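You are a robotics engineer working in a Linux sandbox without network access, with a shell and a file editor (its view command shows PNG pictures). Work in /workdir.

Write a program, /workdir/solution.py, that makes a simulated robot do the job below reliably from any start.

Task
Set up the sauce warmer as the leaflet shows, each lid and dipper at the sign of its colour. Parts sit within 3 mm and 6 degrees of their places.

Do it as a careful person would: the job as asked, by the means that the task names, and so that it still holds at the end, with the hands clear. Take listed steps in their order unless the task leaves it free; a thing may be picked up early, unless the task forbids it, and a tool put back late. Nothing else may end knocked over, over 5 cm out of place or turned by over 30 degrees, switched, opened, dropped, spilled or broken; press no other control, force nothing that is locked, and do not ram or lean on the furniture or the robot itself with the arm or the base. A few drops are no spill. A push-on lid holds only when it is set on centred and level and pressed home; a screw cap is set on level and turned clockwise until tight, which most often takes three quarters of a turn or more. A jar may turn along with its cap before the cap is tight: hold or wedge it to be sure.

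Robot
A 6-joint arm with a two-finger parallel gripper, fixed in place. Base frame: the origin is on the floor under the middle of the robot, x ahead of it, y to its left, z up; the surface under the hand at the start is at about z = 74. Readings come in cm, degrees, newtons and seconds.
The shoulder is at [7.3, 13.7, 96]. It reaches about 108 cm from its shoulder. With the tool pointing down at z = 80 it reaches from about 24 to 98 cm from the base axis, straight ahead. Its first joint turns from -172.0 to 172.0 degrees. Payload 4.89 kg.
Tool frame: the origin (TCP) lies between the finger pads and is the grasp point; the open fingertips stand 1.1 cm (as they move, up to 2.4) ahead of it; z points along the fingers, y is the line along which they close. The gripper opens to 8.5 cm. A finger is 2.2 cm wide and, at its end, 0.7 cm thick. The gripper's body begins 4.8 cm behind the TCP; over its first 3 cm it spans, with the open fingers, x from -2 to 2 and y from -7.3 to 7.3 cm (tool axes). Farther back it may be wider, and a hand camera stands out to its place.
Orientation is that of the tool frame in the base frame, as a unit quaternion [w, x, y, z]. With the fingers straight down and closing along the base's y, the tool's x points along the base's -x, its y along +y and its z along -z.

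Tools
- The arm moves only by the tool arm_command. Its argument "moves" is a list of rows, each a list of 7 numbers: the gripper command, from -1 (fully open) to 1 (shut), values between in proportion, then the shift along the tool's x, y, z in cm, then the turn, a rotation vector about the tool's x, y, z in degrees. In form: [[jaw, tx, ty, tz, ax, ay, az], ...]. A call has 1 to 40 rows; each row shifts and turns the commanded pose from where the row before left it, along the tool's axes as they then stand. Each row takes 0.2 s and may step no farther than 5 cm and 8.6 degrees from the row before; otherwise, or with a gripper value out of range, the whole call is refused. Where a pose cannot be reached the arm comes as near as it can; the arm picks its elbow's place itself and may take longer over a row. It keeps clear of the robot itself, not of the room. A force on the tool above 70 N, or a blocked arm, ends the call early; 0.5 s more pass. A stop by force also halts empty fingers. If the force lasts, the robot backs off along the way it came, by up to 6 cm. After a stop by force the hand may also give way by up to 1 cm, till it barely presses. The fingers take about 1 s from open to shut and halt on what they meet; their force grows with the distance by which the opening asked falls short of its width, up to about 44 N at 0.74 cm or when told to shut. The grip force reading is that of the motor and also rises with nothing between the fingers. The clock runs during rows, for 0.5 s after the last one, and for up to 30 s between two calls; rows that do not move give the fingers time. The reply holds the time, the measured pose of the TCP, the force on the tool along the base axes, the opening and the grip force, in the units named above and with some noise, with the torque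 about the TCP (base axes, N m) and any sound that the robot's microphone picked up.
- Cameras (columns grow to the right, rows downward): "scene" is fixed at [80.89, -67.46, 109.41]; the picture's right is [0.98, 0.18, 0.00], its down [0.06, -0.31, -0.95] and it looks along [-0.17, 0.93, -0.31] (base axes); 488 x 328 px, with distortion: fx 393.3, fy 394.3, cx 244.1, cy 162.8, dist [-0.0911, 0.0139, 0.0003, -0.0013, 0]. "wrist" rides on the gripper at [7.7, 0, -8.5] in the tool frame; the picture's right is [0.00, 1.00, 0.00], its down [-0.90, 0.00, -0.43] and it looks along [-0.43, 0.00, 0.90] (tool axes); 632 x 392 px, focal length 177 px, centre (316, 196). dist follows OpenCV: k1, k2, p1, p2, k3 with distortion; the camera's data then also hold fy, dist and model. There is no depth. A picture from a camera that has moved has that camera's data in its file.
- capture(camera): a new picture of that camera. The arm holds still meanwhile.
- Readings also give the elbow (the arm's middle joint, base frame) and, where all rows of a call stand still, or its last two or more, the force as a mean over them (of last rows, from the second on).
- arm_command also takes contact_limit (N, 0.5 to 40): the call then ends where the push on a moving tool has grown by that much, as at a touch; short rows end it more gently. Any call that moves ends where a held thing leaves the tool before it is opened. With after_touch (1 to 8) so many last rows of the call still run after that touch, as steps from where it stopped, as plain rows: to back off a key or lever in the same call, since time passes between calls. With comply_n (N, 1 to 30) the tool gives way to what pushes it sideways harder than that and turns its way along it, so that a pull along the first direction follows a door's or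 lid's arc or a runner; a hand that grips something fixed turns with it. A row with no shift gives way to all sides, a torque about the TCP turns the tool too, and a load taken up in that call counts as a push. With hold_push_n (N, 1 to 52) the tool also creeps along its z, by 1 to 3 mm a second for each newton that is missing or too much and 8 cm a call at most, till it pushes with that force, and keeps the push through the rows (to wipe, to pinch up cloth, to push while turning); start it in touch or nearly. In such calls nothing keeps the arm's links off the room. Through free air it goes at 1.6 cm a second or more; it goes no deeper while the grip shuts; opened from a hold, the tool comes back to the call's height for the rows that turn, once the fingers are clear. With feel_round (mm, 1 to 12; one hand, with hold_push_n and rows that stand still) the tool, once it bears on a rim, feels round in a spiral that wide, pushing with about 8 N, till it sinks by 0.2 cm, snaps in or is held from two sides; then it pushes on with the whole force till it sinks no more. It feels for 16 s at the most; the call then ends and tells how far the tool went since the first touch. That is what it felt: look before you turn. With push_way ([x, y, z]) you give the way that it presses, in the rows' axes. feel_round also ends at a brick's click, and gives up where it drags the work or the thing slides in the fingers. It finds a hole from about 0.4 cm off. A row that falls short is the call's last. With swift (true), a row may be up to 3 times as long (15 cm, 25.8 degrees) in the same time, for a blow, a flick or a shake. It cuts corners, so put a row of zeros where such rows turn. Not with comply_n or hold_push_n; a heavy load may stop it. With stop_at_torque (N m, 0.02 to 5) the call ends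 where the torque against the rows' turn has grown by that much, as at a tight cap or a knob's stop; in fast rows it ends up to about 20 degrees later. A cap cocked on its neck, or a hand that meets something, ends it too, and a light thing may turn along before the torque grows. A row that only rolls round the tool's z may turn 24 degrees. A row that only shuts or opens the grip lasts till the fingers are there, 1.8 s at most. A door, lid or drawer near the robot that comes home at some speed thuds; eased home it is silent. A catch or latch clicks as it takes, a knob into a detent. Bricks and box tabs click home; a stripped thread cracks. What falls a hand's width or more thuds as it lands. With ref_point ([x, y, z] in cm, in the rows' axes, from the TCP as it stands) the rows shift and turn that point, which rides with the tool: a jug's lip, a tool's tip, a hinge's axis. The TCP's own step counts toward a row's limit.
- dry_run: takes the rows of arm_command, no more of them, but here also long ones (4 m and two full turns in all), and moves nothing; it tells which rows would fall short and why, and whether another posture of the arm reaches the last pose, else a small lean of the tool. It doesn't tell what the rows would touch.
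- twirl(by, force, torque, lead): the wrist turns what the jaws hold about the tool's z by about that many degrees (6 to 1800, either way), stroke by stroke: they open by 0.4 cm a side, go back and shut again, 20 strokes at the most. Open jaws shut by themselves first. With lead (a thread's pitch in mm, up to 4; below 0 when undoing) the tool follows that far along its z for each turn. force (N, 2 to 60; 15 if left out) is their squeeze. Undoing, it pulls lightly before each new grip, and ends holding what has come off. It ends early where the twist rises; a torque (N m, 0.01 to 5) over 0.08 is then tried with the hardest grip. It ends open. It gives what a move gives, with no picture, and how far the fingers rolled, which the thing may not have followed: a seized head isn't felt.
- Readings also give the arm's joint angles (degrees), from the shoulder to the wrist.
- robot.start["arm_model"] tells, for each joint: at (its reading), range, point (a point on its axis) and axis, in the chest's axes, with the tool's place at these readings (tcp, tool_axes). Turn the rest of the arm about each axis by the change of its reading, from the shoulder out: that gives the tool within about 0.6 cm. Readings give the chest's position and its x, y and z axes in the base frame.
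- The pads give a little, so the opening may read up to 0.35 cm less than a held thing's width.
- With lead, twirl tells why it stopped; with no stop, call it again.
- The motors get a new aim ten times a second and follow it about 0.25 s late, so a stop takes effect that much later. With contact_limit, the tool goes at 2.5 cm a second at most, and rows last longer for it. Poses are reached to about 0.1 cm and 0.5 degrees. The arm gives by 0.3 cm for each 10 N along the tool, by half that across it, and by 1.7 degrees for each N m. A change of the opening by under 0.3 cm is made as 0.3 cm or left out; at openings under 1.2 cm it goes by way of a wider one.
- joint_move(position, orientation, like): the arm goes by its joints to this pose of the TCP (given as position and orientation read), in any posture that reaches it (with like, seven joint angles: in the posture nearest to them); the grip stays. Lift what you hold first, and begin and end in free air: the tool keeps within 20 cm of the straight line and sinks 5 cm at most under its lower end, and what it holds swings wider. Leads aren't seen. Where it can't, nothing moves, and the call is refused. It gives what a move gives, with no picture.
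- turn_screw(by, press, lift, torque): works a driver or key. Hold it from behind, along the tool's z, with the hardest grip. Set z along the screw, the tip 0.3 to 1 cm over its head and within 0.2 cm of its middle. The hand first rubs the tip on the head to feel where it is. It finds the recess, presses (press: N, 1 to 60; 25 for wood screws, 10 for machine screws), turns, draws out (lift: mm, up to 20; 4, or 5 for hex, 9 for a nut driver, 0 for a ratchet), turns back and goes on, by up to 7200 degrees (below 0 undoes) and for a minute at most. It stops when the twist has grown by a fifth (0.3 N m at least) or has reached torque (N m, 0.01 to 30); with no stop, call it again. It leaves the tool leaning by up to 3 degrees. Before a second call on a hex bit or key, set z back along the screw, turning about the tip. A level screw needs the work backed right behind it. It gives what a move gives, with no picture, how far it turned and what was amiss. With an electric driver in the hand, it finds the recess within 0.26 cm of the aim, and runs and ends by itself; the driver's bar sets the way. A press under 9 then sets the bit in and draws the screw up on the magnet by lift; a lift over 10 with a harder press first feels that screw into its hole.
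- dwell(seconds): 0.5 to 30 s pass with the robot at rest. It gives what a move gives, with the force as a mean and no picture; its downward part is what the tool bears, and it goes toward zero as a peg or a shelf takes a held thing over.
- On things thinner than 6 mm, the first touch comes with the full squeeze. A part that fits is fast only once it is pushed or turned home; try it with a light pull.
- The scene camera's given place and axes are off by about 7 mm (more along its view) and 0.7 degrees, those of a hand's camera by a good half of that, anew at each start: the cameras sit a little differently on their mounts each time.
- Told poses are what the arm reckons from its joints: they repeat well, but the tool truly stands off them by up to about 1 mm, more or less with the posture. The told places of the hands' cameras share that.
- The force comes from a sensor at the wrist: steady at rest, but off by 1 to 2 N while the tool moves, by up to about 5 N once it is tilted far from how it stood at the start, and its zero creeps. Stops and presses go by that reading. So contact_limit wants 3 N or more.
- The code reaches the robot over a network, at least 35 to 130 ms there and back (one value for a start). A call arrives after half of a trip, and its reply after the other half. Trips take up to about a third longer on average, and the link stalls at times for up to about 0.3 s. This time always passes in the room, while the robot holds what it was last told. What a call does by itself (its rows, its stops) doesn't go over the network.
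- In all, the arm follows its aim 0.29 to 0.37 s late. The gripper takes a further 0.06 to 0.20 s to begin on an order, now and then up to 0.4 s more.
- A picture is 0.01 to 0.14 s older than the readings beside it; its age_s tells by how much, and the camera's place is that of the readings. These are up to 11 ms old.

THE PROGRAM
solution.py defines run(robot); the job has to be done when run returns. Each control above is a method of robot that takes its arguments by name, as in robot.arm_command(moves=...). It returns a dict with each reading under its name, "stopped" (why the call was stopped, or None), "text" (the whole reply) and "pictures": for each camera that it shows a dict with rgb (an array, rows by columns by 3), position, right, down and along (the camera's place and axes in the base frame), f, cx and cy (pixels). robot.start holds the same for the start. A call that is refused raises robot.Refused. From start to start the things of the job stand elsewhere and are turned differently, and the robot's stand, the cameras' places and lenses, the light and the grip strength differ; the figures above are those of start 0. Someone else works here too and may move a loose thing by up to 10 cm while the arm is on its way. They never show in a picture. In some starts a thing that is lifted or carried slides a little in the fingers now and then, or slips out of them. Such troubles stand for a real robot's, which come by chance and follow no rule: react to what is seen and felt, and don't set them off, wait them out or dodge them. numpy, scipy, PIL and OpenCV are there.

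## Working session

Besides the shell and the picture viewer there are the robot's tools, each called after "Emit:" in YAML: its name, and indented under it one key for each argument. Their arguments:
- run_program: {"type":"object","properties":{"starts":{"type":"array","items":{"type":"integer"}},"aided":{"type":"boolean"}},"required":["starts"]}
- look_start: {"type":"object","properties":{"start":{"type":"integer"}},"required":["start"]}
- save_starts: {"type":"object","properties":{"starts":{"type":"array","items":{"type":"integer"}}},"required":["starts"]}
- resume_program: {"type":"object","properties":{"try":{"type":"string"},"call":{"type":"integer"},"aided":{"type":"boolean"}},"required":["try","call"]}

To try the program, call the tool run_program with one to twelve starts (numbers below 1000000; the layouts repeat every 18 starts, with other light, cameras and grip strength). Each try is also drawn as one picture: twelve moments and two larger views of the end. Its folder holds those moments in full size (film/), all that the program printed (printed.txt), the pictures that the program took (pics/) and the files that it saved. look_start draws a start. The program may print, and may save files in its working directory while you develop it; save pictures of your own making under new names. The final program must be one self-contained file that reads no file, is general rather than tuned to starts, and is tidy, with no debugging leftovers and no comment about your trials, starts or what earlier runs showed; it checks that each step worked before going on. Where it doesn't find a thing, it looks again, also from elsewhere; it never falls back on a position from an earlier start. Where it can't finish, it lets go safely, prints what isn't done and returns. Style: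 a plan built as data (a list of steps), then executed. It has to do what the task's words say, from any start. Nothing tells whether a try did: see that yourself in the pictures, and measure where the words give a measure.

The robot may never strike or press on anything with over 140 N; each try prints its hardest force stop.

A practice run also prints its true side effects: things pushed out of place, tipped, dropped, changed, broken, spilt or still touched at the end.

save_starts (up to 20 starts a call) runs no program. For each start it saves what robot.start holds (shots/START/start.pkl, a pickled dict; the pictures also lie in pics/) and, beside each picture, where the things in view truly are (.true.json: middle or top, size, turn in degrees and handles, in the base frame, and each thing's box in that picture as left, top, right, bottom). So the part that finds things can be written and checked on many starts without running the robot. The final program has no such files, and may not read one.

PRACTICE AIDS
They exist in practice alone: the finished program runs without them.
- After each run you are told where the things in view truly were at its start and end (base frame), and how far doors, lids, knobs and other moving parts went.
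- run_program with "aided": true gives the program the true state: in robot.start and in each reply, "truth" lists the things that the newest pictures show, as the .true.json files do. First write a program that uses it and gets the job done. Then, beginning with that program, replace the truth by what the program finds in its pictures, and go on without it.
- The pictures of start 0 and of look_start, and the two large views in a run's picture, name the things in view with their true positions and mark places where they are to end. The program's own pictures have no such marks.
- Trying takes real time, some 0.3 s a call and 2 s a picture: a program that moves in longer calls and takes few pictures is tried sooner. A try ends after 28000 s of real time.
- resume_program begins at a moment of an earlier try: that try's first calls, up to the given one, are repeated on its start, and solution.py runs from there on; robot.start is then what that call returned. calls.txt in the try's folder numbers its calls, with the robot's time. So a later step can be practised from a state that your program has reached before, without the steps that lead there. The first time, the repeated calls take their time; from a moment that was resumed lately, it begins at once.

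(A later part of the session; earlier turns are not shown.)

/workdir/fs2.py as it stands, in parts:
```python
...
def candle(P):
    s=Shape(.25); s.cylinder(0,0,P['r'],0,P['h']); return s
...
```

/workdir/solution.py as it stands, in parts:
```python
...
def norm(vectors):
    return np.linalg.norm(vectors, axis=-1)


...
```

Emit:
run_program:
  starts: [53,54,55,56,57,58,59,60,61,62]

```text
start 53: the program ran to its end; ended at 1249 s after 611 calls; force stops 0; side effects: none; picture: runs/056_start53/film.png
truly, at the start (base frame, cm): warmer base middle [59.2, 30.0, 77.0], turned -56.0 degrees; warming candle middle [36.7, 24.4, 76.1], turned 12.0 degrees; sauce pot middle [13.1, 47.6, 77.6], turned 145.0 degrees; yellow knob lid middle [88.4, -1.8, 76.3], turned 174.0 degrees; yellow dipper middle [93.6, 28.9, 75.1], turned 125.0 degrees; yellow dhal sign middle [66.5, -0.7, 77.2], turned -45.0 degrees; warming candle middle [41.2, 18.6, 76.1], turned -161.0 degrees; sauce pot middle [25.2, 63.8, 77.2], turned -20.0 degrees; green knob lid middle [95.1, 13.8, 76.4], turned -171.0 degrees; green dipper middle [72.5, 6.9, 82.0], turned 18.0 degrees; green chutney sign middle [70.4, 3.2, 77.2], turned -45.0 degrees; warming candle middle [47.6, 12.8, 76.1], turned -146.0 degrees; sauce pot middle [35.2, 73.1, 77.3], turned -9.0 degrees; red knob lid middle [77.1, -10.5, 76.6], turned 124.0 degrees; red dipper middle [79.8, 14.3, 82.0], turned 65.0 degrees; red sambal sign middle [60.1, 5.7, 77.2], turned -45.0 degrees
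truly, at the end (base frame, cm): warmer base middle [59.2, 30.0, 77.0], turned -56.0 degrees; warming candle middle [63.3, 22.0, 77.9], turned 0.0 degrees; sauce pot middle [53.5, 37.0, 83.0], turned 66.0 degrees; yellow knob lid middle [53.5, 37.0, 86.6], turned -155.0 degrees; yellow dipper middle [59.6, 41.1, 83.8], turned -56.0 degrees; yellow dhal sign middle [47.7, 33.1, 79.0], turned 123.0 degrees; warming candle middle [58.4, 29.5, 77.9], turned -158.0 degrees; sauce pot middle [58.4, 29.5, 83.0], turned -68.0 degrees; green knob lid middle [58.3, 29.5, 86.6], turned -151.0 degrees; green dipper middle [64.6, 33.7, 83.8], turned -56.0 degrees; green chutney sign middle [52.7, 25.7, 79.0], turned -56.0 degrees; warming candle middle [53.4, 36.9, 77.9], turned -142.0 degrees; sauce pot middle [63.3, 22.0, 83.0], turned -59.0 degrees; red knob lid middle [63.3, 22.0, 86.6], turned 159.0 degrees; red dipper middle [69.7, 26.2, 83.8], turned -56.0 degrees; red sambal sign middle [57.7, 18.2, 79.0], turned -56.0 degrees
top plate: it slipped out of the fingers
red lid: it slipped out of the fingers
the warmer is set up

start 54: the program ran to its end; ended at 1131 s after 545 calls; force stops 0; side effects: none; picture: runs/056_start54/film.png
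truly, at the start (base frame, cm): warmer base middle [50.9, 28.7, 77.0], turned 133.0 degrees; warming candle middle [40.5, 18.7, 76.1], turned -144.0 degrees; sauce pot middle [11.4, 48.7, 77.4], turned -52.0 degrees; yellow knob lid middle [82.7, -7.3, 76.3], turned -119.0 degrees; yellow dipper middle [92.0, 22.6, 75.9], turned -57.0 degrees; yellow dhal sign middle [62.8, -4.5, 77.2], turned -45.0 degrees; warming candle middle [56.8, -7.0, 75.7], turned -17.0 degrees; sauce pot middle [23.3, 52.1, 77.6], turned -45.0 degrees; green knob lid middle [91.2, 1.4, 76.3], turned 138.0 degrees; green dipper middle [70.9, 1.8, 82.0], turned -121.0 degrees; green chutney sign middle [66.7, -0.5, 77.2], turned -45.0 degrees; warming candle middle [42.3, 7.5, 75.7], turned 159.0 degrees; sauce pot middle [28.1, 61.9, 77.6], turned -147.0 degrees; red knob lid middle [72.8, -17.4, 76.3], turned 79.0 degrees; red dipper middle [77.2, 8.2, 82.0], turned 53.0 degrees; red sambal sign middle [56.4, 1.9, 77.2], turned -45.0 degrees
truly, at the end (base frame, cm): warmer base middle [50.9, 28.7, 77.0], turned 133.0 degrees; warming candle middle [57.7, 22.7, 77.9], turned -146.0 degrees; sauce pot middle [45.5, 35.9, 83.0], turned -94.0 degrees; yellow knob lid middle [57.7, 22.6, 86.6], turned -92.0 degrees; yellow dipper middle [52.3, 17.6, 83.8], turned 133.0 degrees; yellow dhal sign middle [62.8, 27.3, 79.0], turned 133.0 degrees; warming candle middle [51.7, 29.4, 77.9], turned 41.0 degrees; sauce pot middle [57.7, 22.6, 83.0], turned -63.0 degrees; green knob lid middle [51.7, 29.3, 86.6], turned 164.0 degrees; green dipper middle [46.1, 24.3, 83.8], turned 132.0 degrees; green chutney sign middle [56.6, 34.0, 79.0], turned -47.0 degrees; warming candle middle [45.5, 35.9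, 77.9], turned -166.0 degrees; sauce pot middle [51.7, 29.3, 83.0], turned 179.0 degrees; red knob lid middle [45.4, 36.0, 86.6], turned 137.0 degrees; red dipper middle [40.1, 30.8, 83.8], turned 133.0 degrees; red sambal sign middle [50.5, 40.6, 79.0], turned -47.0 degrees
green dipper: the arm was stopped on its way: stopped in row 5: the held thing left the tool; the commanded pose is now the measured one
the warmer is set up

start 55: the program ran to its end; ended at 2124 s after 925 calls; force stops 0; side effects: none; picture: runs/056_start55/film.png
truly, at the start (base frame, cm): warmer base middle [45.5, -23.5, 77.0], turned -90.0 degrees; warming candle middle [32.9, -21.4, 76.1], turned 179.0 degrees; sauce pot middle [27.0, 17.4, 77.6], turned 14.0 degrees; yellow knob lid middle [39.9, -65.7, 76.6], turned 138.0 degrees; yellow dipper middle [64.0, -53.0, 75.9], turned -90.0 degrees; yellow dhal sign middle [26.5, -52.5, 77.2], turned -90.0 degrees; warming candle middle [20.5, -7.5, 75.7], turned -27.0 degrees; sauce pot middle [38.4, 19.7, 77.6], turned -81.0 degrees; green knob lid middle [52.8, -65.7, 76.6], turned 45.0 degrees; green dipper middle [38.7, -49.5, 82.0], turned -7.0 degrees; green chutney sign middle [32.0, -52.5, 77.2], turned -90.0 degrees; warming candle middle [22.7, -35.2, 76.1], turned -115.0 degrees; sauce pot middle [54.9, 22.3, 77.2], turned 48.0 degrees; red knob lid middle [26.3, -68.9, 76.3], turned -72.0 degrees; red dipper middle [45.4, -52.5, 82.0], turned -90.0 degrees; red sambal sign middle [26.5, -43.5, 77.2], turned -90.0 degrees
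truly, at the end (base frame, cm): warmer base middle [45.5, -23.5, 77.0], turned -90.0 degrees; warming candle middle [44.5, -14.6, 77.9], turned -133.0 degrees; sauce pot middle [44.4, -32.5, 83.0], turned -109.0 degrees; yellow knob lid middle [44.6, -14.4, 86.6], turned -178.0 degrees; yellow dipper middle [52.1, -14.5, 83.8], turned -90.0 degrees; yellow dhal sign middle [37.7, -14.5, 79.0], turned 90.0 degrees; warming candle middle [44.4, -32.5, 77.9], turned -8.0 degrees; sauce pot middle [44.6, -14.4, 83.0], turned -126.0 degrees; green knob lid middle [44.4, -23.4, 86.6], turned 60.0 degrees; green dipper middle [52.1, -23.4, 83.8], turned -90.0 degrees; green chutney sign middle [37.7, -23.5, 79.0], turned -90.0 degrees; warming candle middle [44.4, -23.5, 77.9], turned -79.0 degrees; sauce pot middle [44.4, -23.4, 83.0], turned -14.0 degrees; red knob lid middle [44.4, -32.5, 86.6], turned -42.0 degrees; red dipper middle [52.1, -32.4, 83.8], turned -90.0 degrees; red sambal sign middle [37.7, -32.5, 79.0], turned 90.0 degrees
left panel: it slipped out of the fingers
right panel: not where it was: base
right pot: not where it was: pot
right pot: the arm was stopped on its way: stopped in row 8: the held thing left the tool; the commanded pose is now the measured one
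yellow lid: it slipped out of the fingers
red sign: the arm was stopped on its way: stopped in row 12: the held thing left the tool; the commanded pose is now the measured one
the warmer is set up

start 56: the program ran to its end; ended at 1797 s after 745 calls; force stops 0; side effects: none; picture: runs/056_start56/film.png
truly, at the start (base frame, cm): warmer base middle [61.6, 30.1, 77.0], turned -55.0 degrees; warming candle middle [44.1, 26.1, 76.1], turned -144.0 degrees; sauce pot middle [17.0, 44.3, 77.6], turned 23.0 degrees; yellow knob lid middle [85.8, -2.3, 76.6], turned -45.0 degrees; yellow dipper middle [89.4, 13.2, 82.0], turned 146.0 degrees; yellow dhal sign middle [70.0, -4.2, 77.2], turned -45.0 degrees; warming candle middle [46.1, 11.5, 75.7], turned 106.0 degrees; sauce pot middle [23.2, 55.0, 77.2], turned -45.0 degrees; green knob lid middle [97.2, 3.1, 76.6], turned -104.0 degrees; green dipper middle [79.8, 2.6, 82.0], turned -151.0 degrees; green chutney sign middle [73.9, -0.4, 77.2], turned -45.0 degrees; warming candle middle [65.6, -8.3, 75.7], turned 162.0 degrees; sauce pot middle [42.2, 62.6, 77.6], turned -166.0 degrees; red knob lid middle [79.3, -15.6, 76.6], turned 62.0 degrees; red dipper middle [80.2, 10.8, 82.0], turned -137.0 degrees; red sambal sign middle [63.6, 2.1, 77.2], turned -45.0 degrees
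truly, at the end (base frame, cm): warmer base middle [61.6, 30.1, 77.0], turned -55.0 degrees; sauce pot middle [55.8, 36.9, 83.0], turned -50.0 degrees; yellow knob lid middle [55.7, 36.9, 86.6], turned -10.0 degrees; yellow dipper middle [61.9, 41.2, 83.8], turned -55.0 degrees; yellow dhal sign middle [50.1, 33.1, 79.0], turned -55.0 degrees; sauce pot middle [65.9, 22.1, 83.0], turned -105.0 degrees; green knob lid middle [60.6, 29.5, 86.6], turned -53.0 degrees; green dipper middle [67.0, 33.9, 83.8], turned -55.0 degrees; green chutney sign middle [55.2, 25.7, 79.0], turned -55.0 degrees; sauce pot middle [60.6, 29.4, 83.0], turned 157.0 degrees; red knob lid middle [65.9, 22.1, 86.6], turned 97.0 degrees; red dipper middle [72.2, 26.5, 83.8], turned -56.0 degrees; red sambal sign middle [60.4, 18.2, 79.0], turned -55.0 degrees; end panel middle [68.8, 18.0, 81.4], turned -55.0 degrees; end panel middle [52.8, 41.1, 81.4], turned -55.0 degrees; pot rack middle [60.8, 29.4, 85.0], turned -55.0 degrees
the warmer is set up

start 57: the program ran to its end; ended at 1446 s after 682 calls; force stops 0; side effects: none; picture: runs/056_start57/film.png
truly, at the start (base frame, cm): warmer base middle [62.9, 29.7, 77.0], turned -45.0 degrees; warming candle middle [47.5, 24.5, 76.1], turned 165.0 degrees; sauce pot middle [22.8, 44.4, 77.6], turned -45.0 degrees; yellow knob lid middle [87.5, -4.7, 76.6], turned -100.0 degrees; yellow dipper middle [92.9, 29.3, 75.9], turned -47.0 degrees; yellow dhal sign middle [70.0, -4.2, 77.2], turned -45.0 degrees; warming candle middle [42.4, 17.4, 76.1], turned -125.0 degrees; sauce pot middle [29.0, 53.9, 77.6], turned 128.0 degrees; green knob lid middle [101.2, 4.1, 76.3], turned 77.0 degrees; green dipper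 middle [74.4, 5.4, 82.0], turned -39.0 degrees; green chutney sign middle [73.9, -0.4, 77.2], turned -45.0 degrees; warming candle middle [61.6, 10.0, 76.1], turned 19.0 degrees; sauce pot middle [44.1, 63.1, 77.6], turned -43.0 degrees; red knob lid middle [77.6, -10.5, 76.6], turned -45.0 degrees; red dipper middle [81.1, 7.7, 82.0], turned -45.0 degrees; red sambal sign middle [63.6, 2.1, 77.2], turned -45.0 degrees
truly, at the end (base frame, cm): warmer base middle [62.9, 29.7, 77.0], turned -45.0 degrees; warming candle middle [62.2, 29.0, 77.9], turned 165.0 degrees; sauce pot middle [62.2, 29.0, 83.0], turned -87.0 degrees; yellow knob lid middle [55.9, 35.5, 86.6], turned -70.0 degrees; yellow dipper middle [61.2, 40.7, 83.8], turned -45.0 degrees; yellow dhal sign middle [51.1, 30.6, 79.0], turned 135.0 degrees; warming candle middle [68.7, 22.6, 77.9], turned -124.0 degrees; sauce pot middle [68.7, 22.7, 83.0], turned 100.0 degrees; green knob lid middle [62.2, 29.0, 86.6], turned 97.0 degrees; green dipper middle [67.5, 34.3, 83.8], turned -45.0 degrees; green chutney sign middle [57.4, 24.2, 79.0], turned -45.0 degrees; warming candle middle [55.9, 35.3, 77.9], turned 35.0 degrees; sauce pot middle [55.9, 35.5, 83.0], turned -54.0 degrees; red knob lid middle [68.7, 22.6, 86.6], turned -162.0 degrees; red dipper middle [73.9, 28.0, 83.8], turned -44.0 degrees; red sambal sign middle [63.7, 17.8, 79.0], turned -45.0 degrees
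green lid: the arm was stopped on its way: stopped in row 8: the held thing left the tool; the commanded pose is now the measured one
red lid: the arm was stopped on its way: stopped in row 9: the held thing left the tool; the commanded pose is now the measured one
yellow dipper: the arm was stopped on its way: stopped in row 10: the held thing left the tool; the commanded pose is now the measured one
the warmer is set up

start 58: the program ran to its end; ended at 813 s after 421 calls; force stops 0; side effects: none; picture: runs/056_start58/film.png
truly, at the start (base frame, cm): warmer base middle [59.9, 23.3, 77.0], turned -44.0 degrees; warming candle middle [57.6, -6.4, 76.1], turned 130.0 degrees; sauce pot middle [19.6, 37.5, 77.6], turned -44.0 degrees; yellow knob lid middle [83.2, -8.4, 76.6], turned -44.0 degrees; yellow dipper middle [85.6, 11.4, 82.0], turned -133.0 degrees; yellow dhal sign middle [67.5, -10.6, 77.2], turned -44.0 degrees; warming candle middle [36.4, 19.8, 76.1], turned -24.0 degrees; sauce pot middle [27.6, 45.7, 77.6], turned -44.0 degrees; green knob lid middle [90.9, 5.7, 76.6], turned 55.0 degrees; green dipper middle [75.8, -4.4, 82.0], turned -165.0 degrees; green chutney sign middle [71.3, -6.6, 77.2], turned -44.0 degrees; warming candle middle [46.9, 18.1, 76.1], turned -141.0 degrees; sauce pot middle [36.9, 56.9, 77.6], turned 76.0 degrees; red knob lid middle [78.1, -22.4, 76.4], turned 149.0 degrees; red dipper middle [79.4, 4.1, 82.0], turned -65.0 degrees; red sambal sign middle [61.0, -4.3, 77.2], turned -44.0 degrees
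truly, at the end (base frame, cm): warmer base middle [59.9, 23.3, 77.0], turned -44.0 degrees; warming candle middle [59.3, 22.5, 77.9], turned 160.0 degrees; sauce pot middle [59.2, 22.6, 83.0], turned -86.0 degrees; yellow knob lid middle [52.7, 28.9, 86.6], turned -15.0 degrees; yellow dipper middle [58.1, 34.3, 83.8], turned -44.0 degrees; yellow dhal sign middle [48.0, 24.0, 79.0], turned -44.0 degrees; warming candle middle [52.8, 28.8, 77.9], turned -23.0 degrees; sauce pot middle [52.8, 28.8, 83.0], turned -60.0 degrees; green knob lid middle [59.2, 22.6, 86.6], turned 70.0 degrees; green dipper middle [64.6, 27.9, 83.8], turned -45.0 degrees; green chutney sign middle [54.5, 17.7, 79.0], turned -44.0 degrees; warming candle middle [65.7, 16.4, 77.9], turned -110.0 degrees; sauce pot middle [65.6, 16.3, 83.0], turned 54.0 degrees; red knob lid middle [65.7, 16.3, 86.6], turned 178.0 degrees; red dipper middle [71.0, 21.8, 83.8], turned -44.0 degrees; red sambal sign middle [61.0, 11.4, 79.0], turned -44.0 degrees
the warmer is set up

start 59: the program ran to its end; ended at 1464 s after 701 calls; force stops 0; side effects: none; picture: runs/056_start59/film.png
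truly, at the start (base frame, cm): warmer base middle [57.4, 21.2, 77.0], turned -46.0 degrees; warming candle middle [58.0, 1.1, 76.1], turned 6.0 degrees; sauce pot middle [10.2, 39.1, 77.2], turned 64.0 degrees; yellow knob lid middle [77.7, -14.3, 76.6], turned -112.0 degrees; yellow dipper middle [84.5, 8.2, 82.0], turned 47.0 degrees; yellow dhal sign middle [64.1, -12.8, 77.2], turned -46.0 degrees; warming candle middle [42.5, 16.5, 76.1], turned -145.0 degrees; sauce pot middle [26.1, 41.9, 77.6], turned 131.0 degrees; green knob lid middle [93.4, -3.8, 76.6], turned 12.0 degrees; green dipper middle [72.4, -4.7, 82.0], turned -46.0 degrees; green chutney sign middle [68.0, -9.0, 77.2], turned -46.0 degrees; warming candle middle [30.4, 13.8, 75.8], turned 105.0 degrees; sauce pot middle [30.4, 54.4, 77.6], turned 127.0 degrees; red knob lid middle [67.9, -22.5, 76.6], turned 174.0 degrees; red dipper middle [79.6, -0.6, 82.0], turned -34.0 degrees; red sambal sign middle [57.8, -6.4, 77.2], turned -46.0 degrees
truly, at the end (base frame, cm): warmer base middle [57.5, 21.2, 77.0], turned -46.0 degrees; warming candle middle [56.7, 20.6, 77.9], turned 27.0 degrees; sauce pot middle [63.1, 14.1, 83.0], turned -5.0 degrees; yellow knob lid middle [50.4, 26.9, 86.6], turned -82.0 degrees; yellow dipper middle [55.8, 32.3, 83.8], turned -45.0 degrees; yellow dhal sign middle [45.6, 22.2, 79.0], turned -46.0 degrees; warming candle middle [50.5, 27.1, 77.9], turned -87.0 degrees; sauce pot middle [56.8, 20.4, 83.0], turned 100.0 degrees; green knob lid middle [56.8, 20.4, 86.6], turned 27.0 degrees; green dipper middle [62.1, 25.8, 83.8], turned -45.0 degrees; green chutney sign middle [51.8, 15.8, 79.0], turned -46.0 degrees; sauce pot middle [50.4, 26.9, 83.0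], turned 112.0 degrees; red knob lid middle [63.2, 14.1, 86.6], turned -155.0 degrees; red dipper middle [68.5, 19.4, 83.8], turned -46.0 degrees; red sambal sign middle [58.1, 9.3, 79.0], turned -46.0 degrees; end panel middle [66.5, 10.5, 81.4], turned -46.0 degrees
left candle: the arm was stopped on its way: stopped in row 8: the held thing left the tool; the commanded pose is now the measured one
top plate: it slipped out of the fingers
left pot: it slipped out of the fingers
green dipper: it slipped out of the fingers
the warmer is set up

start 60: the program ran to its end; ended at 972 s after 495 calls; force stops 0; side effects: none; picture: runs/056_start60/film.png
truly, at the start (base frame, cm): warmer base middle [58.2, 12.1, 77.0], turned -45.0 degrees; warming candle middle [36.5, 3.9, 76.1], turned 75.0 degrees; sauce pot middle [13.8, 25.8, 77.6], turned 147.0 degrees; yellow knob lid middle [81.0, -19.9, 76.6], turned -45.0 degrees; yellow dipper middle [87.3, -3.3, 82.0], turned 131.0 degrees; yellow dhal sign middle [65.3, -21.9, 77.2], turned -45.0 degrees; warming candle middle [46.9, -4.7, 76.1], turned 26.0 degrees; sauce pot middle [22.7, 40.7, 77.3], turned -90.0 degrees; green knob lid middle [91.4, -11.5, 76.6], turned 32.0 degrees; green dipper middle [73.5, -13.6, 82.0], turned -45.0 degrees; green chutney sign middle [69.2, -18.0, 77.2], turned -45.0 degrees; warming candle middle [48.6, 3.7, 76.1], turned 151.0 degrees; sauce pot middle [34.5, 48.4, 77.6], turned -29.0 degrees; red knob lid middle [74.6, -36.1, 76.2], turned 165.0 degrees; red dipper middle [78.6, -8.5, 82.0], turned -45.0 degrees; red sambal sign middle [58.9, -15.5, 77.2], turned -45.0 degrees
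truly, at the end (base frame, cm): warmer base middle [58.2, 12.1, 77.0], turned -45.0 degrees; warming candle middle [57.5, 11.3, 77.9], turned 90.0 degrees; sauce pot middle [63.9, 5.1, 83.0], turned 87.0 degrees; yellow knob lid middle [51.1, 17.9, 86.6], turned -14.0 degrees; yellow dipper middle [56.3, 23.1, 83.8], turned -46.0 degrees; yellow dhal sign middle [46.3, 12.9, 79.0], turned 135.0 degrees; warming candle middle [51.1, 17.7, 77.9], turned 56.0 degrees; sauce pot middle [57.3, 11.4, 83.0], turned -157.0 degrees; green knob lid middle [57.4, 11.5, 86.6], turned 45.0 degrees; green dipper middle [62.8, 16.8, 83.8], turned -45.0 degrees; green chutney sign middle [52.7, 6.5, 79.0], turned -45.0 degrees; sauce pot middle [51.1, 17.9, 83.0], turned -47.0 degrees; red knob lid middle [63.9, 5.1, 86.6], turned -165.0 degrees; red dipper middle [69.3, 10.4, 83.8], turned -46.0 degrees; red sambal sign middle [59.1, 0.2, 79.0], turned -45.0 degrees; end panel middle [67.4, 1.5, 81.4], turned -45.0 degrees
the warmer is set up

start 61: the program ran to its end; ended at 855 s after 441 calls; force stops 0; side effects: none; picture: runs/056_start61/film.png
truly, at the start (base frame, cm): warmer base middle [56.3, 14.3, 77.0], turned -46.0 degrees; warming candle middle [34.0, 9.6, 76.1], turned 17.0 degrees; sauce pot middle [14.2, 30.5, 77.6], turned -70.0 degrees; yellow knob lid middle [81.9, -17.7, 76.6], turned 86.0 degrees; yellow dipper middle [83.3, -3.8, 82.0], turned -91.0 degrees; yellow dhal sign middle [62.7, -19.8, 77.2], turned -46.0 degrees; warming candle middle [38.4, -0.5, 76.1], turned -129.0 degrees; sauce pot middle [21.7, 40.8, 77.6], turned 22.0 degrees; green knob lid middle [94.0, -8.1, 76.3], turned -61.0 degrees; green dipper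 middle [68.6, -9.0, 82.0], turned -79.0 degrees; green chutney sign middle [66.7, -16.0, 77.2], turned -46.0 degrees; warming candle middle [49.1, -7.5, 76.1], turned 70.0 degrees; sauce pot middle [29.3, 51.8, 77.2], turned 163.0 degrees; red knob lid middle [69.0, -32.6, 76.6], turned -140.0 degrees; red dipper middle [74.1, -3.8, 82.0], turned -136.0 degrees; red sambal sign middle [56.5, -13.3, 77.2], turned -46.0 degrees
truly, at the end (base frame, cm): warmer base middle [56.3, 14.3, 77.0], turned -46.0 degrees; warming candle middle [61.9, 7.0, 77.9], turned 16.0 degrees; sauce pot middle [61.8, 7.3, 83.0], turned -126.0 degrees; yellow knob lid middle [49.3, 20.1, 86.6], turned 117.0 degrees; yellow dipper middle [54.9, 25.4, 83.8], turned -46.0 degrees; yellow dhal sign middle [44.5, 15.3, 79.0], turned -46.0 degrees; warming candle middle [49.4, 20.2, 77.9], turned -96.0 degrees; sauce pot middle [49.3, 20.1, 83.0], turned -8.0 degrees; green knob lid middle [55.6, 13.6, 86.6], turned -62.0 degrees; green dipper middle [61.1, 18.9, 83.8], turned -46.0 degrees; green chutney sign middle [50.7, 8.9, 79.0], turned -46.0 degrees; warming candle middle [55.6, 13.7, 77.9], turned 101.0 degrees; sauce pot middle [55.6, 13.6, 83.0], turned 109.0 degrees; red knob lid middle [61.9, 7.3, 86.6], turned -110.0 degrees; red dipper middle [67.3, 12.3, 83.8], turned -46.0 degrees; red sambal sign middle [56.9, 2.4, 79.0], turned -46.0 degrees
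the warmer is set up

start 62: the program ran to its end; ended at 859 s after 459 calls; force stops 0; side effects: none; picture: runs/056_start62/film.png
truly, at the start (base frame, cm): warmer base middle [50.8, 26.3, 77.0], turned -45.0 degrees; warming candle middle [48.5, 6.2, 76.1], turned -160.0 degrees; sauce pot middle [10.5, 40.7, 77.6], turned -45.0 degrees; yellow knob lid middle [78.4, -10.1, 76.3], turned 175.0 degrees; yellow dipper middle [76.4, 11.0, 82.0], turned -45.0 degrees; yellow dhal sign middle [58.2, -7.5, 77.2], turned -45.0 degrees; warming candle middle [44.8, 12.9, 76.1], turned -80.0 degrees; sauce pot middle [19.3, 51.1, 77.6], turned -44.0 degrees; green knob lid middle [89.5, 5.1, 76.3], turned -63.0 degrees; green dipper middle [66.3, 0.8, 82.0], turned -45.0 degrees; green chutney sign middle [62.0, -3.6, 77.2], turned -45.0 degrees; warming candle middle [37.8, 21.1, 76.1], turned -49.0 degrees; sauce pot middle [25.2, 58.9, 77.6], turned -48.0 degrees; red knob lid middle [66.4, -16.8, 76.6], turned -122.0 degrees; red dipper middle [71.4, 5.9, 82.0], turned -45.0 degrees; red sambal sign middle [51.7, -1.2, 77.2], turned -45.0 degrees
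truly, at the end (base frame, cm): warmer base middle [50.8, 26.3, 77.0], turned -45.0 degrees; warming candle middle [43.7, 32.0, 77.9], turned -144.0 degrees; sauce pot middle [43.7, 32.0, 83.0], turned -62.0 degrees; yellow knob lid middle [43.7, 32.0, 86.6], turned -141.0 degrees; yellow dipper middle [49.0, 37.4, 83.8], turned -45.0 degrees; yellow dhal sign middle [38.9, 27.1, 79.0], turned -45.0 degrees; warming candle middle [50.2, 25.6, 77.9], turned -65.0 degrees; sauce pot middle [56.4, 19.4, 83.0], turned -71.0 degrees; green knob lid middle [50.0, 25.7, 86.6], turned -48.0 degrees; green dipper middle [55.4, 31.0, 83.8], turned -45.0 degrees; green chutney sign middle [45.3, 20.8, 79.0], turned -45.0 degrees; warming candle middle [56.5, 19.4, 77.9], turned -19.0 degrees; sauce pot middle [50.1, 25.7, 83.0], turned -72.0 degrees; red knob lid middle [56.4, 19.4, 86.6], turned -92.0 degrees; red dipper middle [61.8, 24.7, 83.8], turned -45.0 degrees; red sambal sign middle [51.8, 14.4, 79.0], turned -44.0 degrees
the warmer is set up
```

```bash
cd /workdir; cp solution.py solution_056.py
cat > t88.py <<'E'
# errors of true end positions in the base's frame. rows: start, base x y yaw, then x y of: 3 lids, 3 dippers(+yaw), 3 signs(+yaw) (yellow, green, red), pots, candles
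import numpy as np,sys
from scipy.optimize import least_squares
for row in open(sys.argv[1]):
    s,b,l,d,g,p,c=[np.array(x.split(),float) for x in row.split('|')]
    l,d,g,p,c=l.reshape(3,2),d.reshape(3,3),g.reshape(3,3),p.reshape(-1,2),c.reshape(-1,2)
    def loc(P,a): a=np.radians(a); return (P-b[:2])@np.array([[np.cos(a),-np.sin(a)],[np.sin(a),np.cos(a)]])
    X=np.array([-9,0,9]); N=lambda y:np.c_[X,[y]*3]
    a=min(b[2]+np.linspace(-.5,.5,21),key=lambda a:((loc(g[:,:2],a)-N(-7.84))**2).sum()+((loc(d[:,:2],a)-N(6.55))**2).sum())
    def near(P): Q=loc(P,a); return max([np.linalg.norm(q-N(-1),axis=1).min() for q in Q],default=np.nan)
    e=lambda P,y:np.linalg.norm(loc(P,a)-N(y),axis=1).max()
    print(int(s[0]),f'lid {e(l,-1):.2f} dipper {e(d[:,:2],6.55):.2f} sign {e(g[:,:2],-7.84):.2f} pot {near(p):.2f} candle({len(c)}) {near(c):.2f} lid-pot {max(np.linalg.norm(p-q,axis=1).min() for q in l):.2f}',
      f'yaw dipper {abs((d[:,2]-b[2]+180)%360-180).max():.0f} sign {abs((g[:,2]-b[2]+90)%180-90).max():.0f}')
E
cat > e056.txt <<'E'
53|59.2 30.0 -56|53.5 37.0 58.3 29.5 63.3 22.0|59.6 41.1 -56 64.6 33.7 -56 69.7 26.2 -56|47.7 33.1 123 52.7 25.7 -56 57.7 18.2 -56|53.5 37.0 58.4 29.5 63.3 22.0|63.3 22.0 58.4 29.5 53.4 36.9
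54|50.9 28.7 133|57.7 22.6 51.7 29.3 45.4 36.0|52.3 17.6 133 46.1 24.3 132 40.1 30.8 133|62.8 27.3 133 56.6 34.0 -47 50.5 40.6 -47|45.5 35.9 57.7 22.6 51.7 29.3|57.7 22.7 51.7 29.4 45.5 35.9
55|45.5 -23.5 -90|44.6 -14.4 44.4 -23.4 44.4 -32.5|52.1 -14.5 -90 52.1 -23.4 -90 52.1 -32.4 -90|37.7 -14.5 90 37.7 -23.5 -90 37.7 -32.5 90|44.4 -32.5 44.6 -14.4 44.4 -23.4|44.5 -14.6 44.4 -32.5 44.4 -23.5
56|61.6 30.1 -55|55.7 36.9 60.6 29.5 65.9 22.1|61.9 41.2 -55 67.0 33.9 -55 72.2 26.5 -56|50.1 33.1 -55 55.2 25.7 -55 60.4 18.2 -55|55.8 36.9 65.9 22.1 60.6 29.4|
57|62.9 29.7 -45|55.9 35.5 62.2 29.0 68.7 22.6|61.2 40.7 -45 67.5 34.3 -45 73.9 28.0 -44|51.1 30.6 135 57.4 24.2 -45 63.7 17.8 -45|62.2 29.0 68.7 22.7 55.9 35.5|62.2 29.0 68.7 22.6 55.9 35.3
58|59.9 23.3 -44|52.7 28.9 59.2 22.6 65.7 16.3|58.1 34.3 -44 64.6 27.9 -45 71.0 21.8 -44|48.0 24.0 -44 54.5 17.7 -44 61.0 11.4 -44|59.2 22.6 52.8 28.8 65.6 16.3|59.3 22.5 52.8 28.8 65.7 16.4
59|57.5 21.2 -46|50.4 26.9 56.8 20.4 63.2 14.1|55.8 32.3 -45 62.1 25.8 -45 68.5 19.4 -46|45.6 22.2 -46 51.8 15.8 -46 58.1 9.3 -46|63.1 14.1 56.8 20.4 50.4 26.9|56.7 20.6 50.5 27.1
60|58.2 12.1 -45|51.1 17.9 57.4 11.5 63.9 5.1|56.3 23.1 -46 62.8 16.8 -45 69.3 10.4 -46|46.3 12.9 135 52.7 6.5 -45 59.1 0.2 -45|63.9 5.1 57.3 11.4 51.1 17.9|57.5 11.3 51.1 17.7
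61|56.3 14.3 -46|49.3 20.1 55.6 13.6 61.9 7.3|54.9 25.4 -46 61.1 18.9 -46 67.3 12.3 -46|44.5 15.3 -46 50.7 8.9 -46 56.9 2.4 -46|61.8 7.3 49.3 20.1 55.6 13.6|61.9 7.0 49.4 20.2 55.6 13.7
62|50.8 26.3 -45|43.7 32.0 50.0 25.7 56.4 19.4|49.0 37.4 -45 55.4 31.0 -45 61.8 24.7 -45|38.9 27.1 -45 45.3 20.8 -45 51.8 14.4 -44|43.7 32.0 56.4 19.4 50.1 25.7|43.7 32.0 50.2 25.6 56.5 19.4
E
python3 t88.py e056.txt; ls runs/056_start56/film | head -20; python3 - <<'E'
import cv2,glob,numpy as np
ims=[]
for s in range(53,63):
    f=sorted(glob.glob(f'/workdir/runs/056_start{s}/pics/*_wrist.png'),key=lambda f:int(f.split('/')[-1].split('_')[0]))
    im=cv2.imread(f[-7]); im=cv2.resize(im[60:290,150:480],None,fx=1.2,fy=1.2,interpolation=cv2.INTER_CUBIC); cv2.putText(im,str(s),(4,18),0,.6,(0,255,255),2); ims.append(im)
ims+= [ims[0]*0]*2
cv2.imwrite('/workdir/v/a.png',np.vstack([np.hstack(ims[i:i+4]) for i in (0,4,8)]))
E
```

```text
53 lid 0.17 dipper 0.06 sign 0.07 pot 0.17 candle(3) 0.09 lid-pot 0.10 yaw dipper 0 sign 1
54 lid 0.18 dipper 0.13 sign 0.13 pot 0.18 candle(3) 0.09 lid-pot 0.14 yaw dipper 1 sign 0
55 lid 0.15 dipper 0.10 sign 0.06 pot 0.15 candle(3) 0.12 lid-pot 0.00 yaw dipper 0 sign 0
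56 lid 0.18 dipper 0.10 sign 0.11 pot 0.22 candle(0) nan lid-pot 0.10 yaw dipper 1 sign 0
57 lid 0.16 dipper 0.05 sign 0.12 pot 0.18 candle(3) 0.16 lid-pot 0.10 yaw dipper 1 sign 0
58 lid 0.07 dipper 0.16 sign 0.11 pot 0.08 candle(3) 0.13 lid-pot 0.14 yaw dipper 1 sign 0
59 lid 0.14 dipper 0.13 sign 0.12 pot 0.11 candle(2) 0.16 lid-pot 0.10 yaw dipper 1 sign 0
60 lid 0.19 dipper 0.10 sign 0.06 pot 0.20 candle(2) 0.09 lid-pot 0.14 yaw dipper 1 sign 0
61 lid 0.22 dipper 0.12 sign 0.12 pot 0.19 candle(3) 0.15 lid-pot 0.10 yaw dipper 0 sign 0
62 lid 0.17 dipper 0.12 sign 0.09 pot 0.17 candle(3) 0.13 lid-pot 0.10 yaw dipper 0 sign 1
00_0s.png
01_40s.png
02_118s.png
03_173s.png
04_248s.png
05_370s.png
06_578s.png
07_808s.png
08_1105s.png
09_1295s.png
10_1540s.png
11_1797s.png
```

View /workdir/v/a.png

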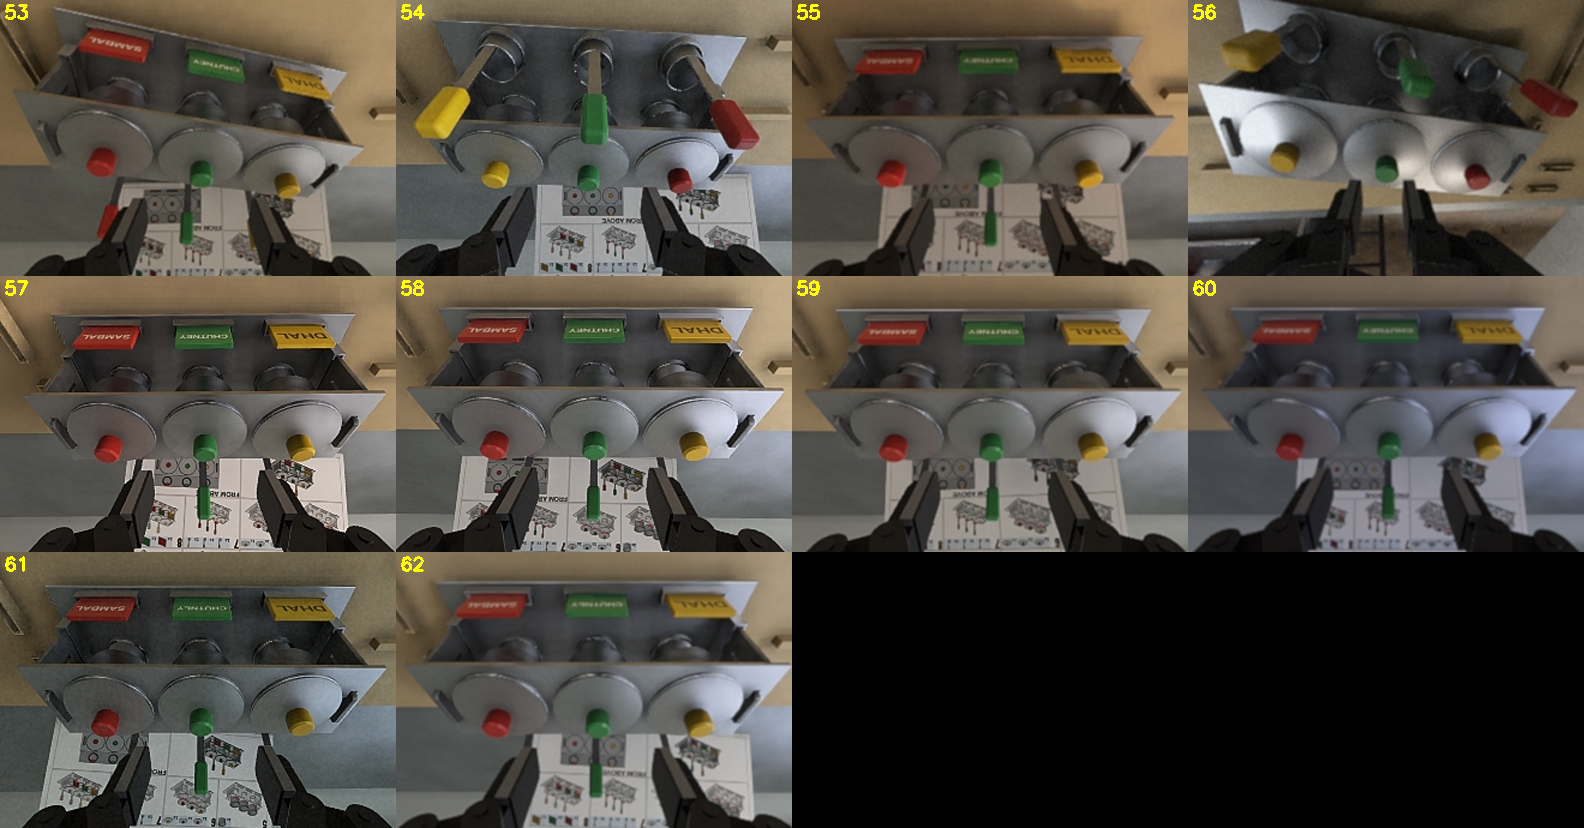

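```bash
cd /workdir; python3 - <<'E'
import cv2,glob,numpy as np
d='/workdir/runs/056_start56/'
f=sorted(glob.glob(d+'pics/*_wrist.png'),key=lambda f:int(f.split('/')[-1].split('_')[0]))[1:]
caps=[l.split() for l in open(d+'calls.txt') if 'capture' in l]
print(len(f),len(caps))
t=[(int(l.split()[0]),float(l.split()[1])) for l in open(d+'calls.txt') if l[0].isdigit()]
print('long gaps',[(b[0],round(b[1]-a[1])) for a,b in zip(t,t[1:]) if b[1]-a[1]>14])
ims=[]
idx=np.linspace(16,len(f)-1,48).astype(int)
for i in idx:
    im=cv2.resize(cv2.imread(f[i])[20:330,130:500],(200,168),interpolation=cv2.INTER_AREA); cv2.putText(im,caps[i][0],(2,12),0,.45,(0,255,255),1); ims.append(im)
cv2.imwrite('/workdir/v/a.png',np.vstack([np.hstack(ims[i:i+8]) for i in range(0,48,8)]))
E
```

```text
216 216
long gaps [(52, 32), (166, 31), (354, 32), (379, 31), (402, 31), (425, 15), (586, 19), (604, 21), (627, 32), (650, 31), (673, 31), (696, 15), (744, 25)]
```

View /workdir/v/a.png

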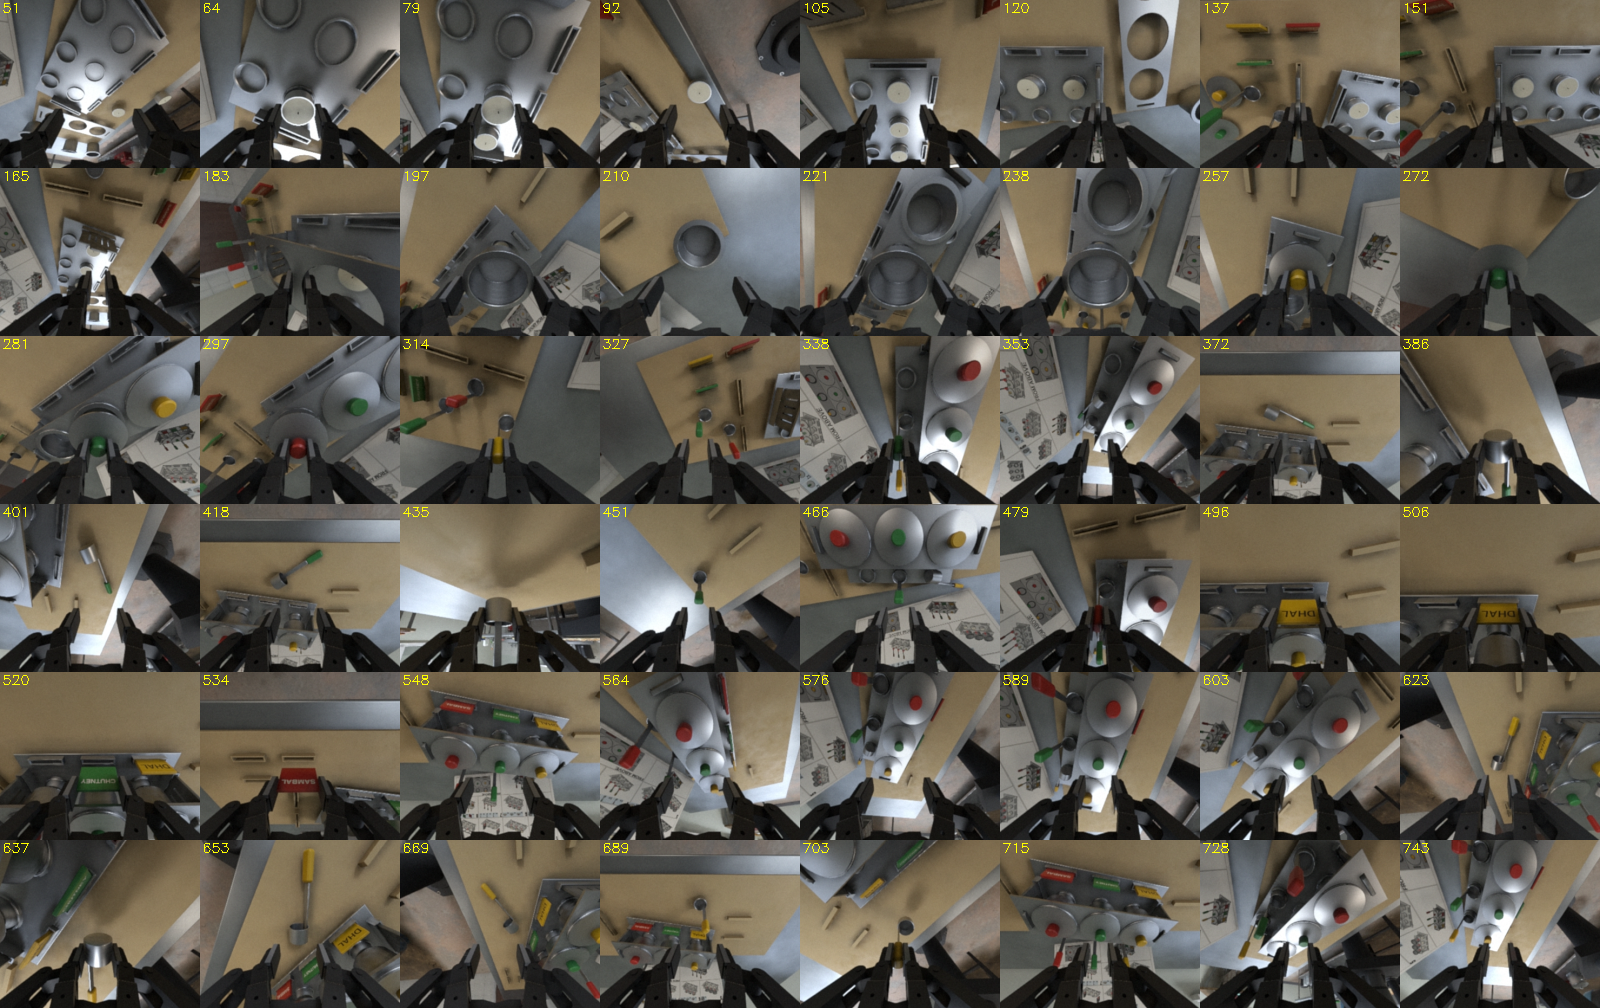

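```bash
cd /workdir; python3 - <<'E'
import cv2,glob,numpy as np
d='/workdir/runs/056_start56/'
f=sorted(glob.glob(d+'pics/*_wrist.png'),key=lambda f:int(f.split('/')[-1].split('_')[0]))[1:]
caps=[int(l.split()[0]) for l in open(d+'calls.txt') if 'capture' in l]
sel=[i for i,c in enumerate(caps) if 312<=c<=350 and c not in (327,)]+[caps.index(466)]
print([caps[i] for i in sel]); ims=[]
for i in sel[:15]:
    im=cv2.resize(cv2.imread(f[i])[130:300,240:390],None,fx=2.1,fy=2.1,interpolation=cv2.INTER_CUBIC); im=np.uint8(255*(im/255)**.7); cv2.putText(im,str(caps[i]),(2,14),0,.55,(0,255,255),1); ims.append(im)
ims+=[ims[0]*0]*(-len(ims)%5)
cv2.imwrite('/workdir/v/a.png',np.vstack([np.hstack(ims[i:i+5]) for i in range(0,len(ims),5)]))
E
awk '$1>=314 && $1<=345' runs/056_start56/calls.txt | awk '{printf "%s:%s:%s ", $1,$2,substr($4,1,3)}'
```

```text
[314, 317, 319, 323, 331, 334, 336, 338, 344, 347, 350, 466]
314:656.7:cap 315:657.2:dry 316:663.5:arm 317:663.6:cap 318:665.9:arm 319:666.0:cap 320:670.9:arm 321:672.5:arm 322:675.3:arm 323:675.4:cap 324:676.9:arm 325:677.1:dry 326:681.3:arm 327:681.4:cap 328:686.4:arm 329:688.0:arm 330:691.2:arm 331:691.3:cap 332:692.1:dry 333:697.3:arm 334:697.4:cap 335:699.9:arm 336:700.0:cap 337:702.7:arm 338:702.9:cap 339:704.7:arm 340:705.9:arm 341:709.3:arm 342:710.9:arm 343:713.7:arm 344:713.9:cap 345:714.2:dry 
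```

View /workdir/v/a.png

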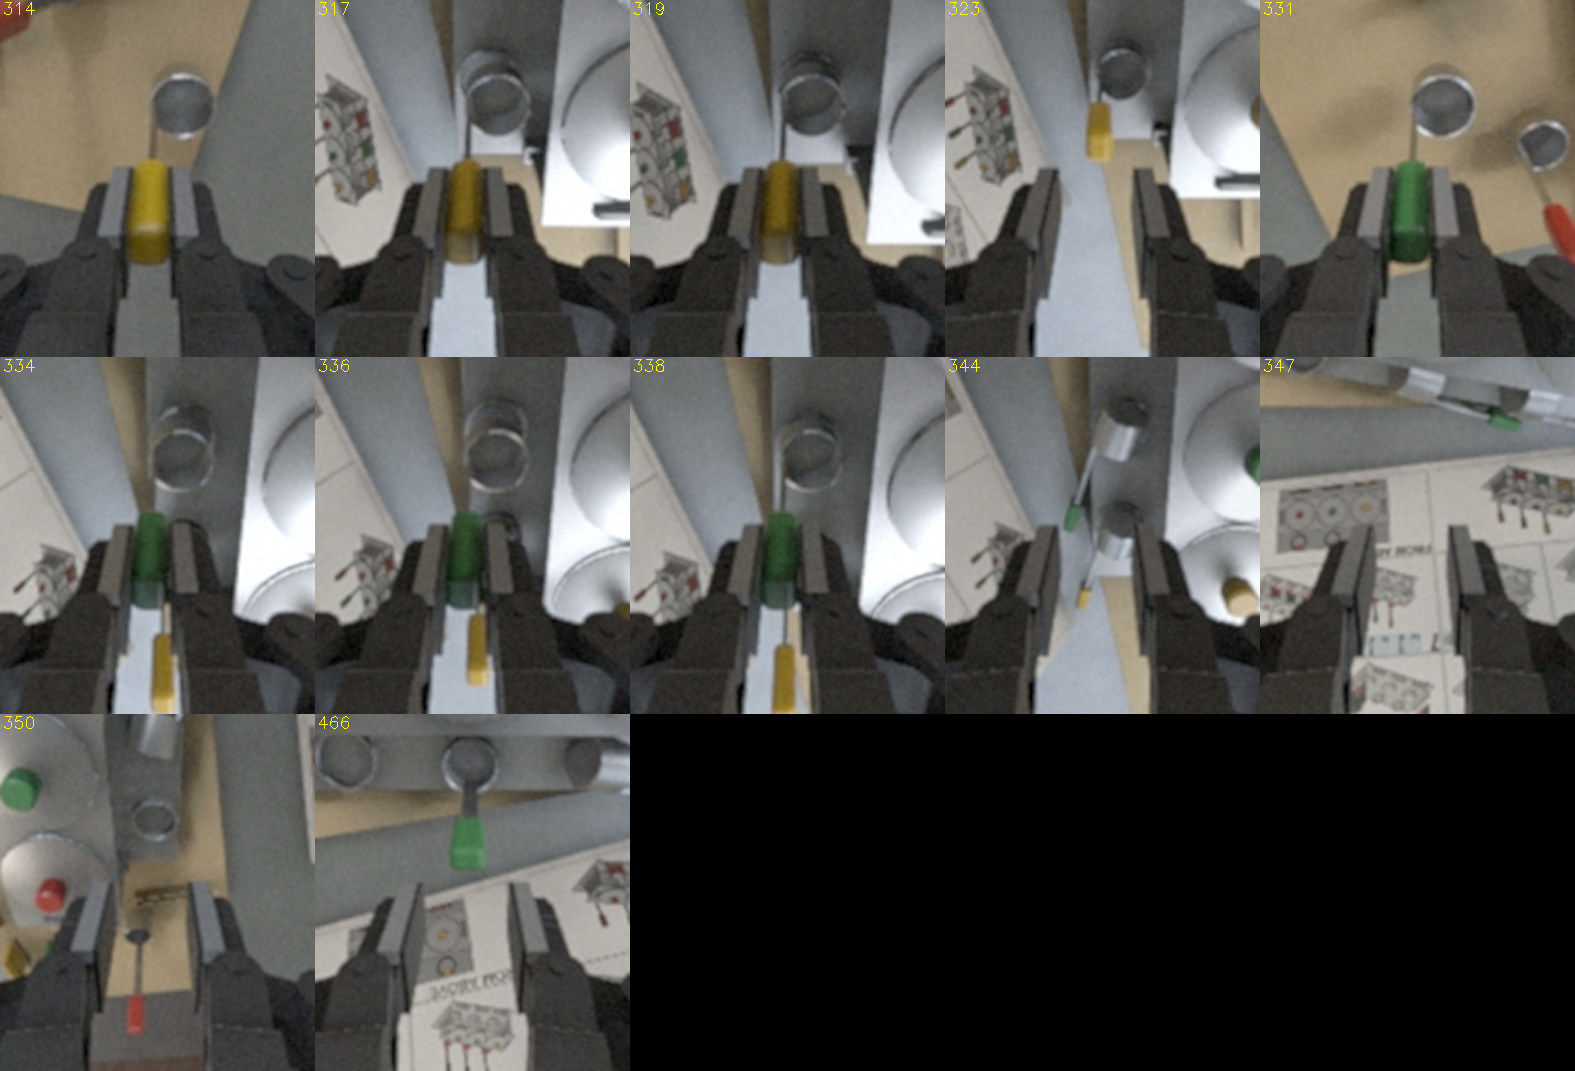

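Emit:
save_starts:
  starts: [56]

```text
shots/56: start.pkl, pics/000_scene.true.json, pics/000_wrist.true.json
```

```bash
cd /workdir; cat dev.py | head -40; ls shots/56; cat t67.py | head -30
```

```text
import glob,pickle,sys,json,time
for f in sorted(glob.glob('/workdir/src/[a-s]_*.py')): exec(compile(open(f).read(),f,'exec'))
np.set_printoptions(precision=2,suppress=True,linewidth=160)
def loadpic(base):
    j=json.load(open(base+'.json')); j['rgb']=cv2.imread(base+'.png')[:,:,::-1].copy(); return j
def truth(s):
    T=[]
    for c in ('scene','wrist'):
        for t in json.load(open(f'/workdir/shots/{s%18}/pics/000_{c}.true.json'))['things']:
            if not any(u['centre']==t['centre'] for u in T): T.append(t)
    return T
def true_board(s):
    t=[t for t in truth(s) if t['name'].startswith('red sambal')][0]
    g=[t for t in truth(s) if t['name'].startswith('yellow dhal')][0]
    return shift(*t['centre'][:2],75)@spin(t['yaw']*Z)@shift(-20,12.5,0)
def overlay(v,bodies,s=4,pad=12,size=None,crop=True):
    uv=np.vstack([v.project(moved(pose,v.edges_of(shape,pose,[])[0]))[0] for shape,pose in bodies])
    if crop and len(uv): l,t_=np.maximum(uv.min(0)-pad,0).astype(int); r,b=(uv.max(0)+pad).astype(int)
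    else: l=t_=0; r=b=1000
    im=v.rgb[t_:b,l:r,::-1]
    if size: s=min(size[0]/im.shape[1],size[1]/im.shape[0])
    im=cv2.resize((255*(im/255.)**.7).astype(np.uint8),None,fx=s,fy=s,interpolation=cv2.INTER_CUBIC)
    for u in uv: cv2.circle(im,tuple(int(x) for x in ((u-[l,t_]+.5)*s-.5).round()),1 if s>2.6 else 0,(255,0,255),-1)
    if size:
        o=np.zeros((size[1],size[0],3),np.uint8); h,w=im[:size[1],:size[0]].shape[:2]; o[:h,:w]=im[:h,:w]; im=o
    return im
def grid(ims,cols,out='/workdir/v/a.png'):
    ims=list(ims)
    while len(ims)%cols: ims.append(ims[0]*0)
    cv2.imwrite(out,np.vstack([np.hstack(ims[i:i+cols]) for i in range(0,len(ims),cols)]))
def survey(s):
    d=pickle.load(open(f'/workdir/sv/{s}.pkl','rb')); m=Mount()
    return d['B'],m,{tag:[View(p,w,m) for t,p,w in d['out'] if t==tag] for tag in ('high','survey','cal')}
pics
start.pkl
# t67.py RUN call... : replay of hold checks with the present code (one view)
from show import *
run=sys.argv[1]; A=[F for F in fits(run) if F['tag']=='hold']
for a in sys.argv[2:]:
    F=[F for F in A if F['views'][-1][0]==int(a)][0]; v=views(run,F)[-1]; sh=kinds[F['kind']].shape; held=inverse(v.tool)@F['before']
    g=Glance(sh,v,v.tool,others(F)); r=likeliest_hold(held,g.slides(held),[g]); s=r@inverse(held); print(a,F['kind'],s[:3,3],spin_of(s))
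```

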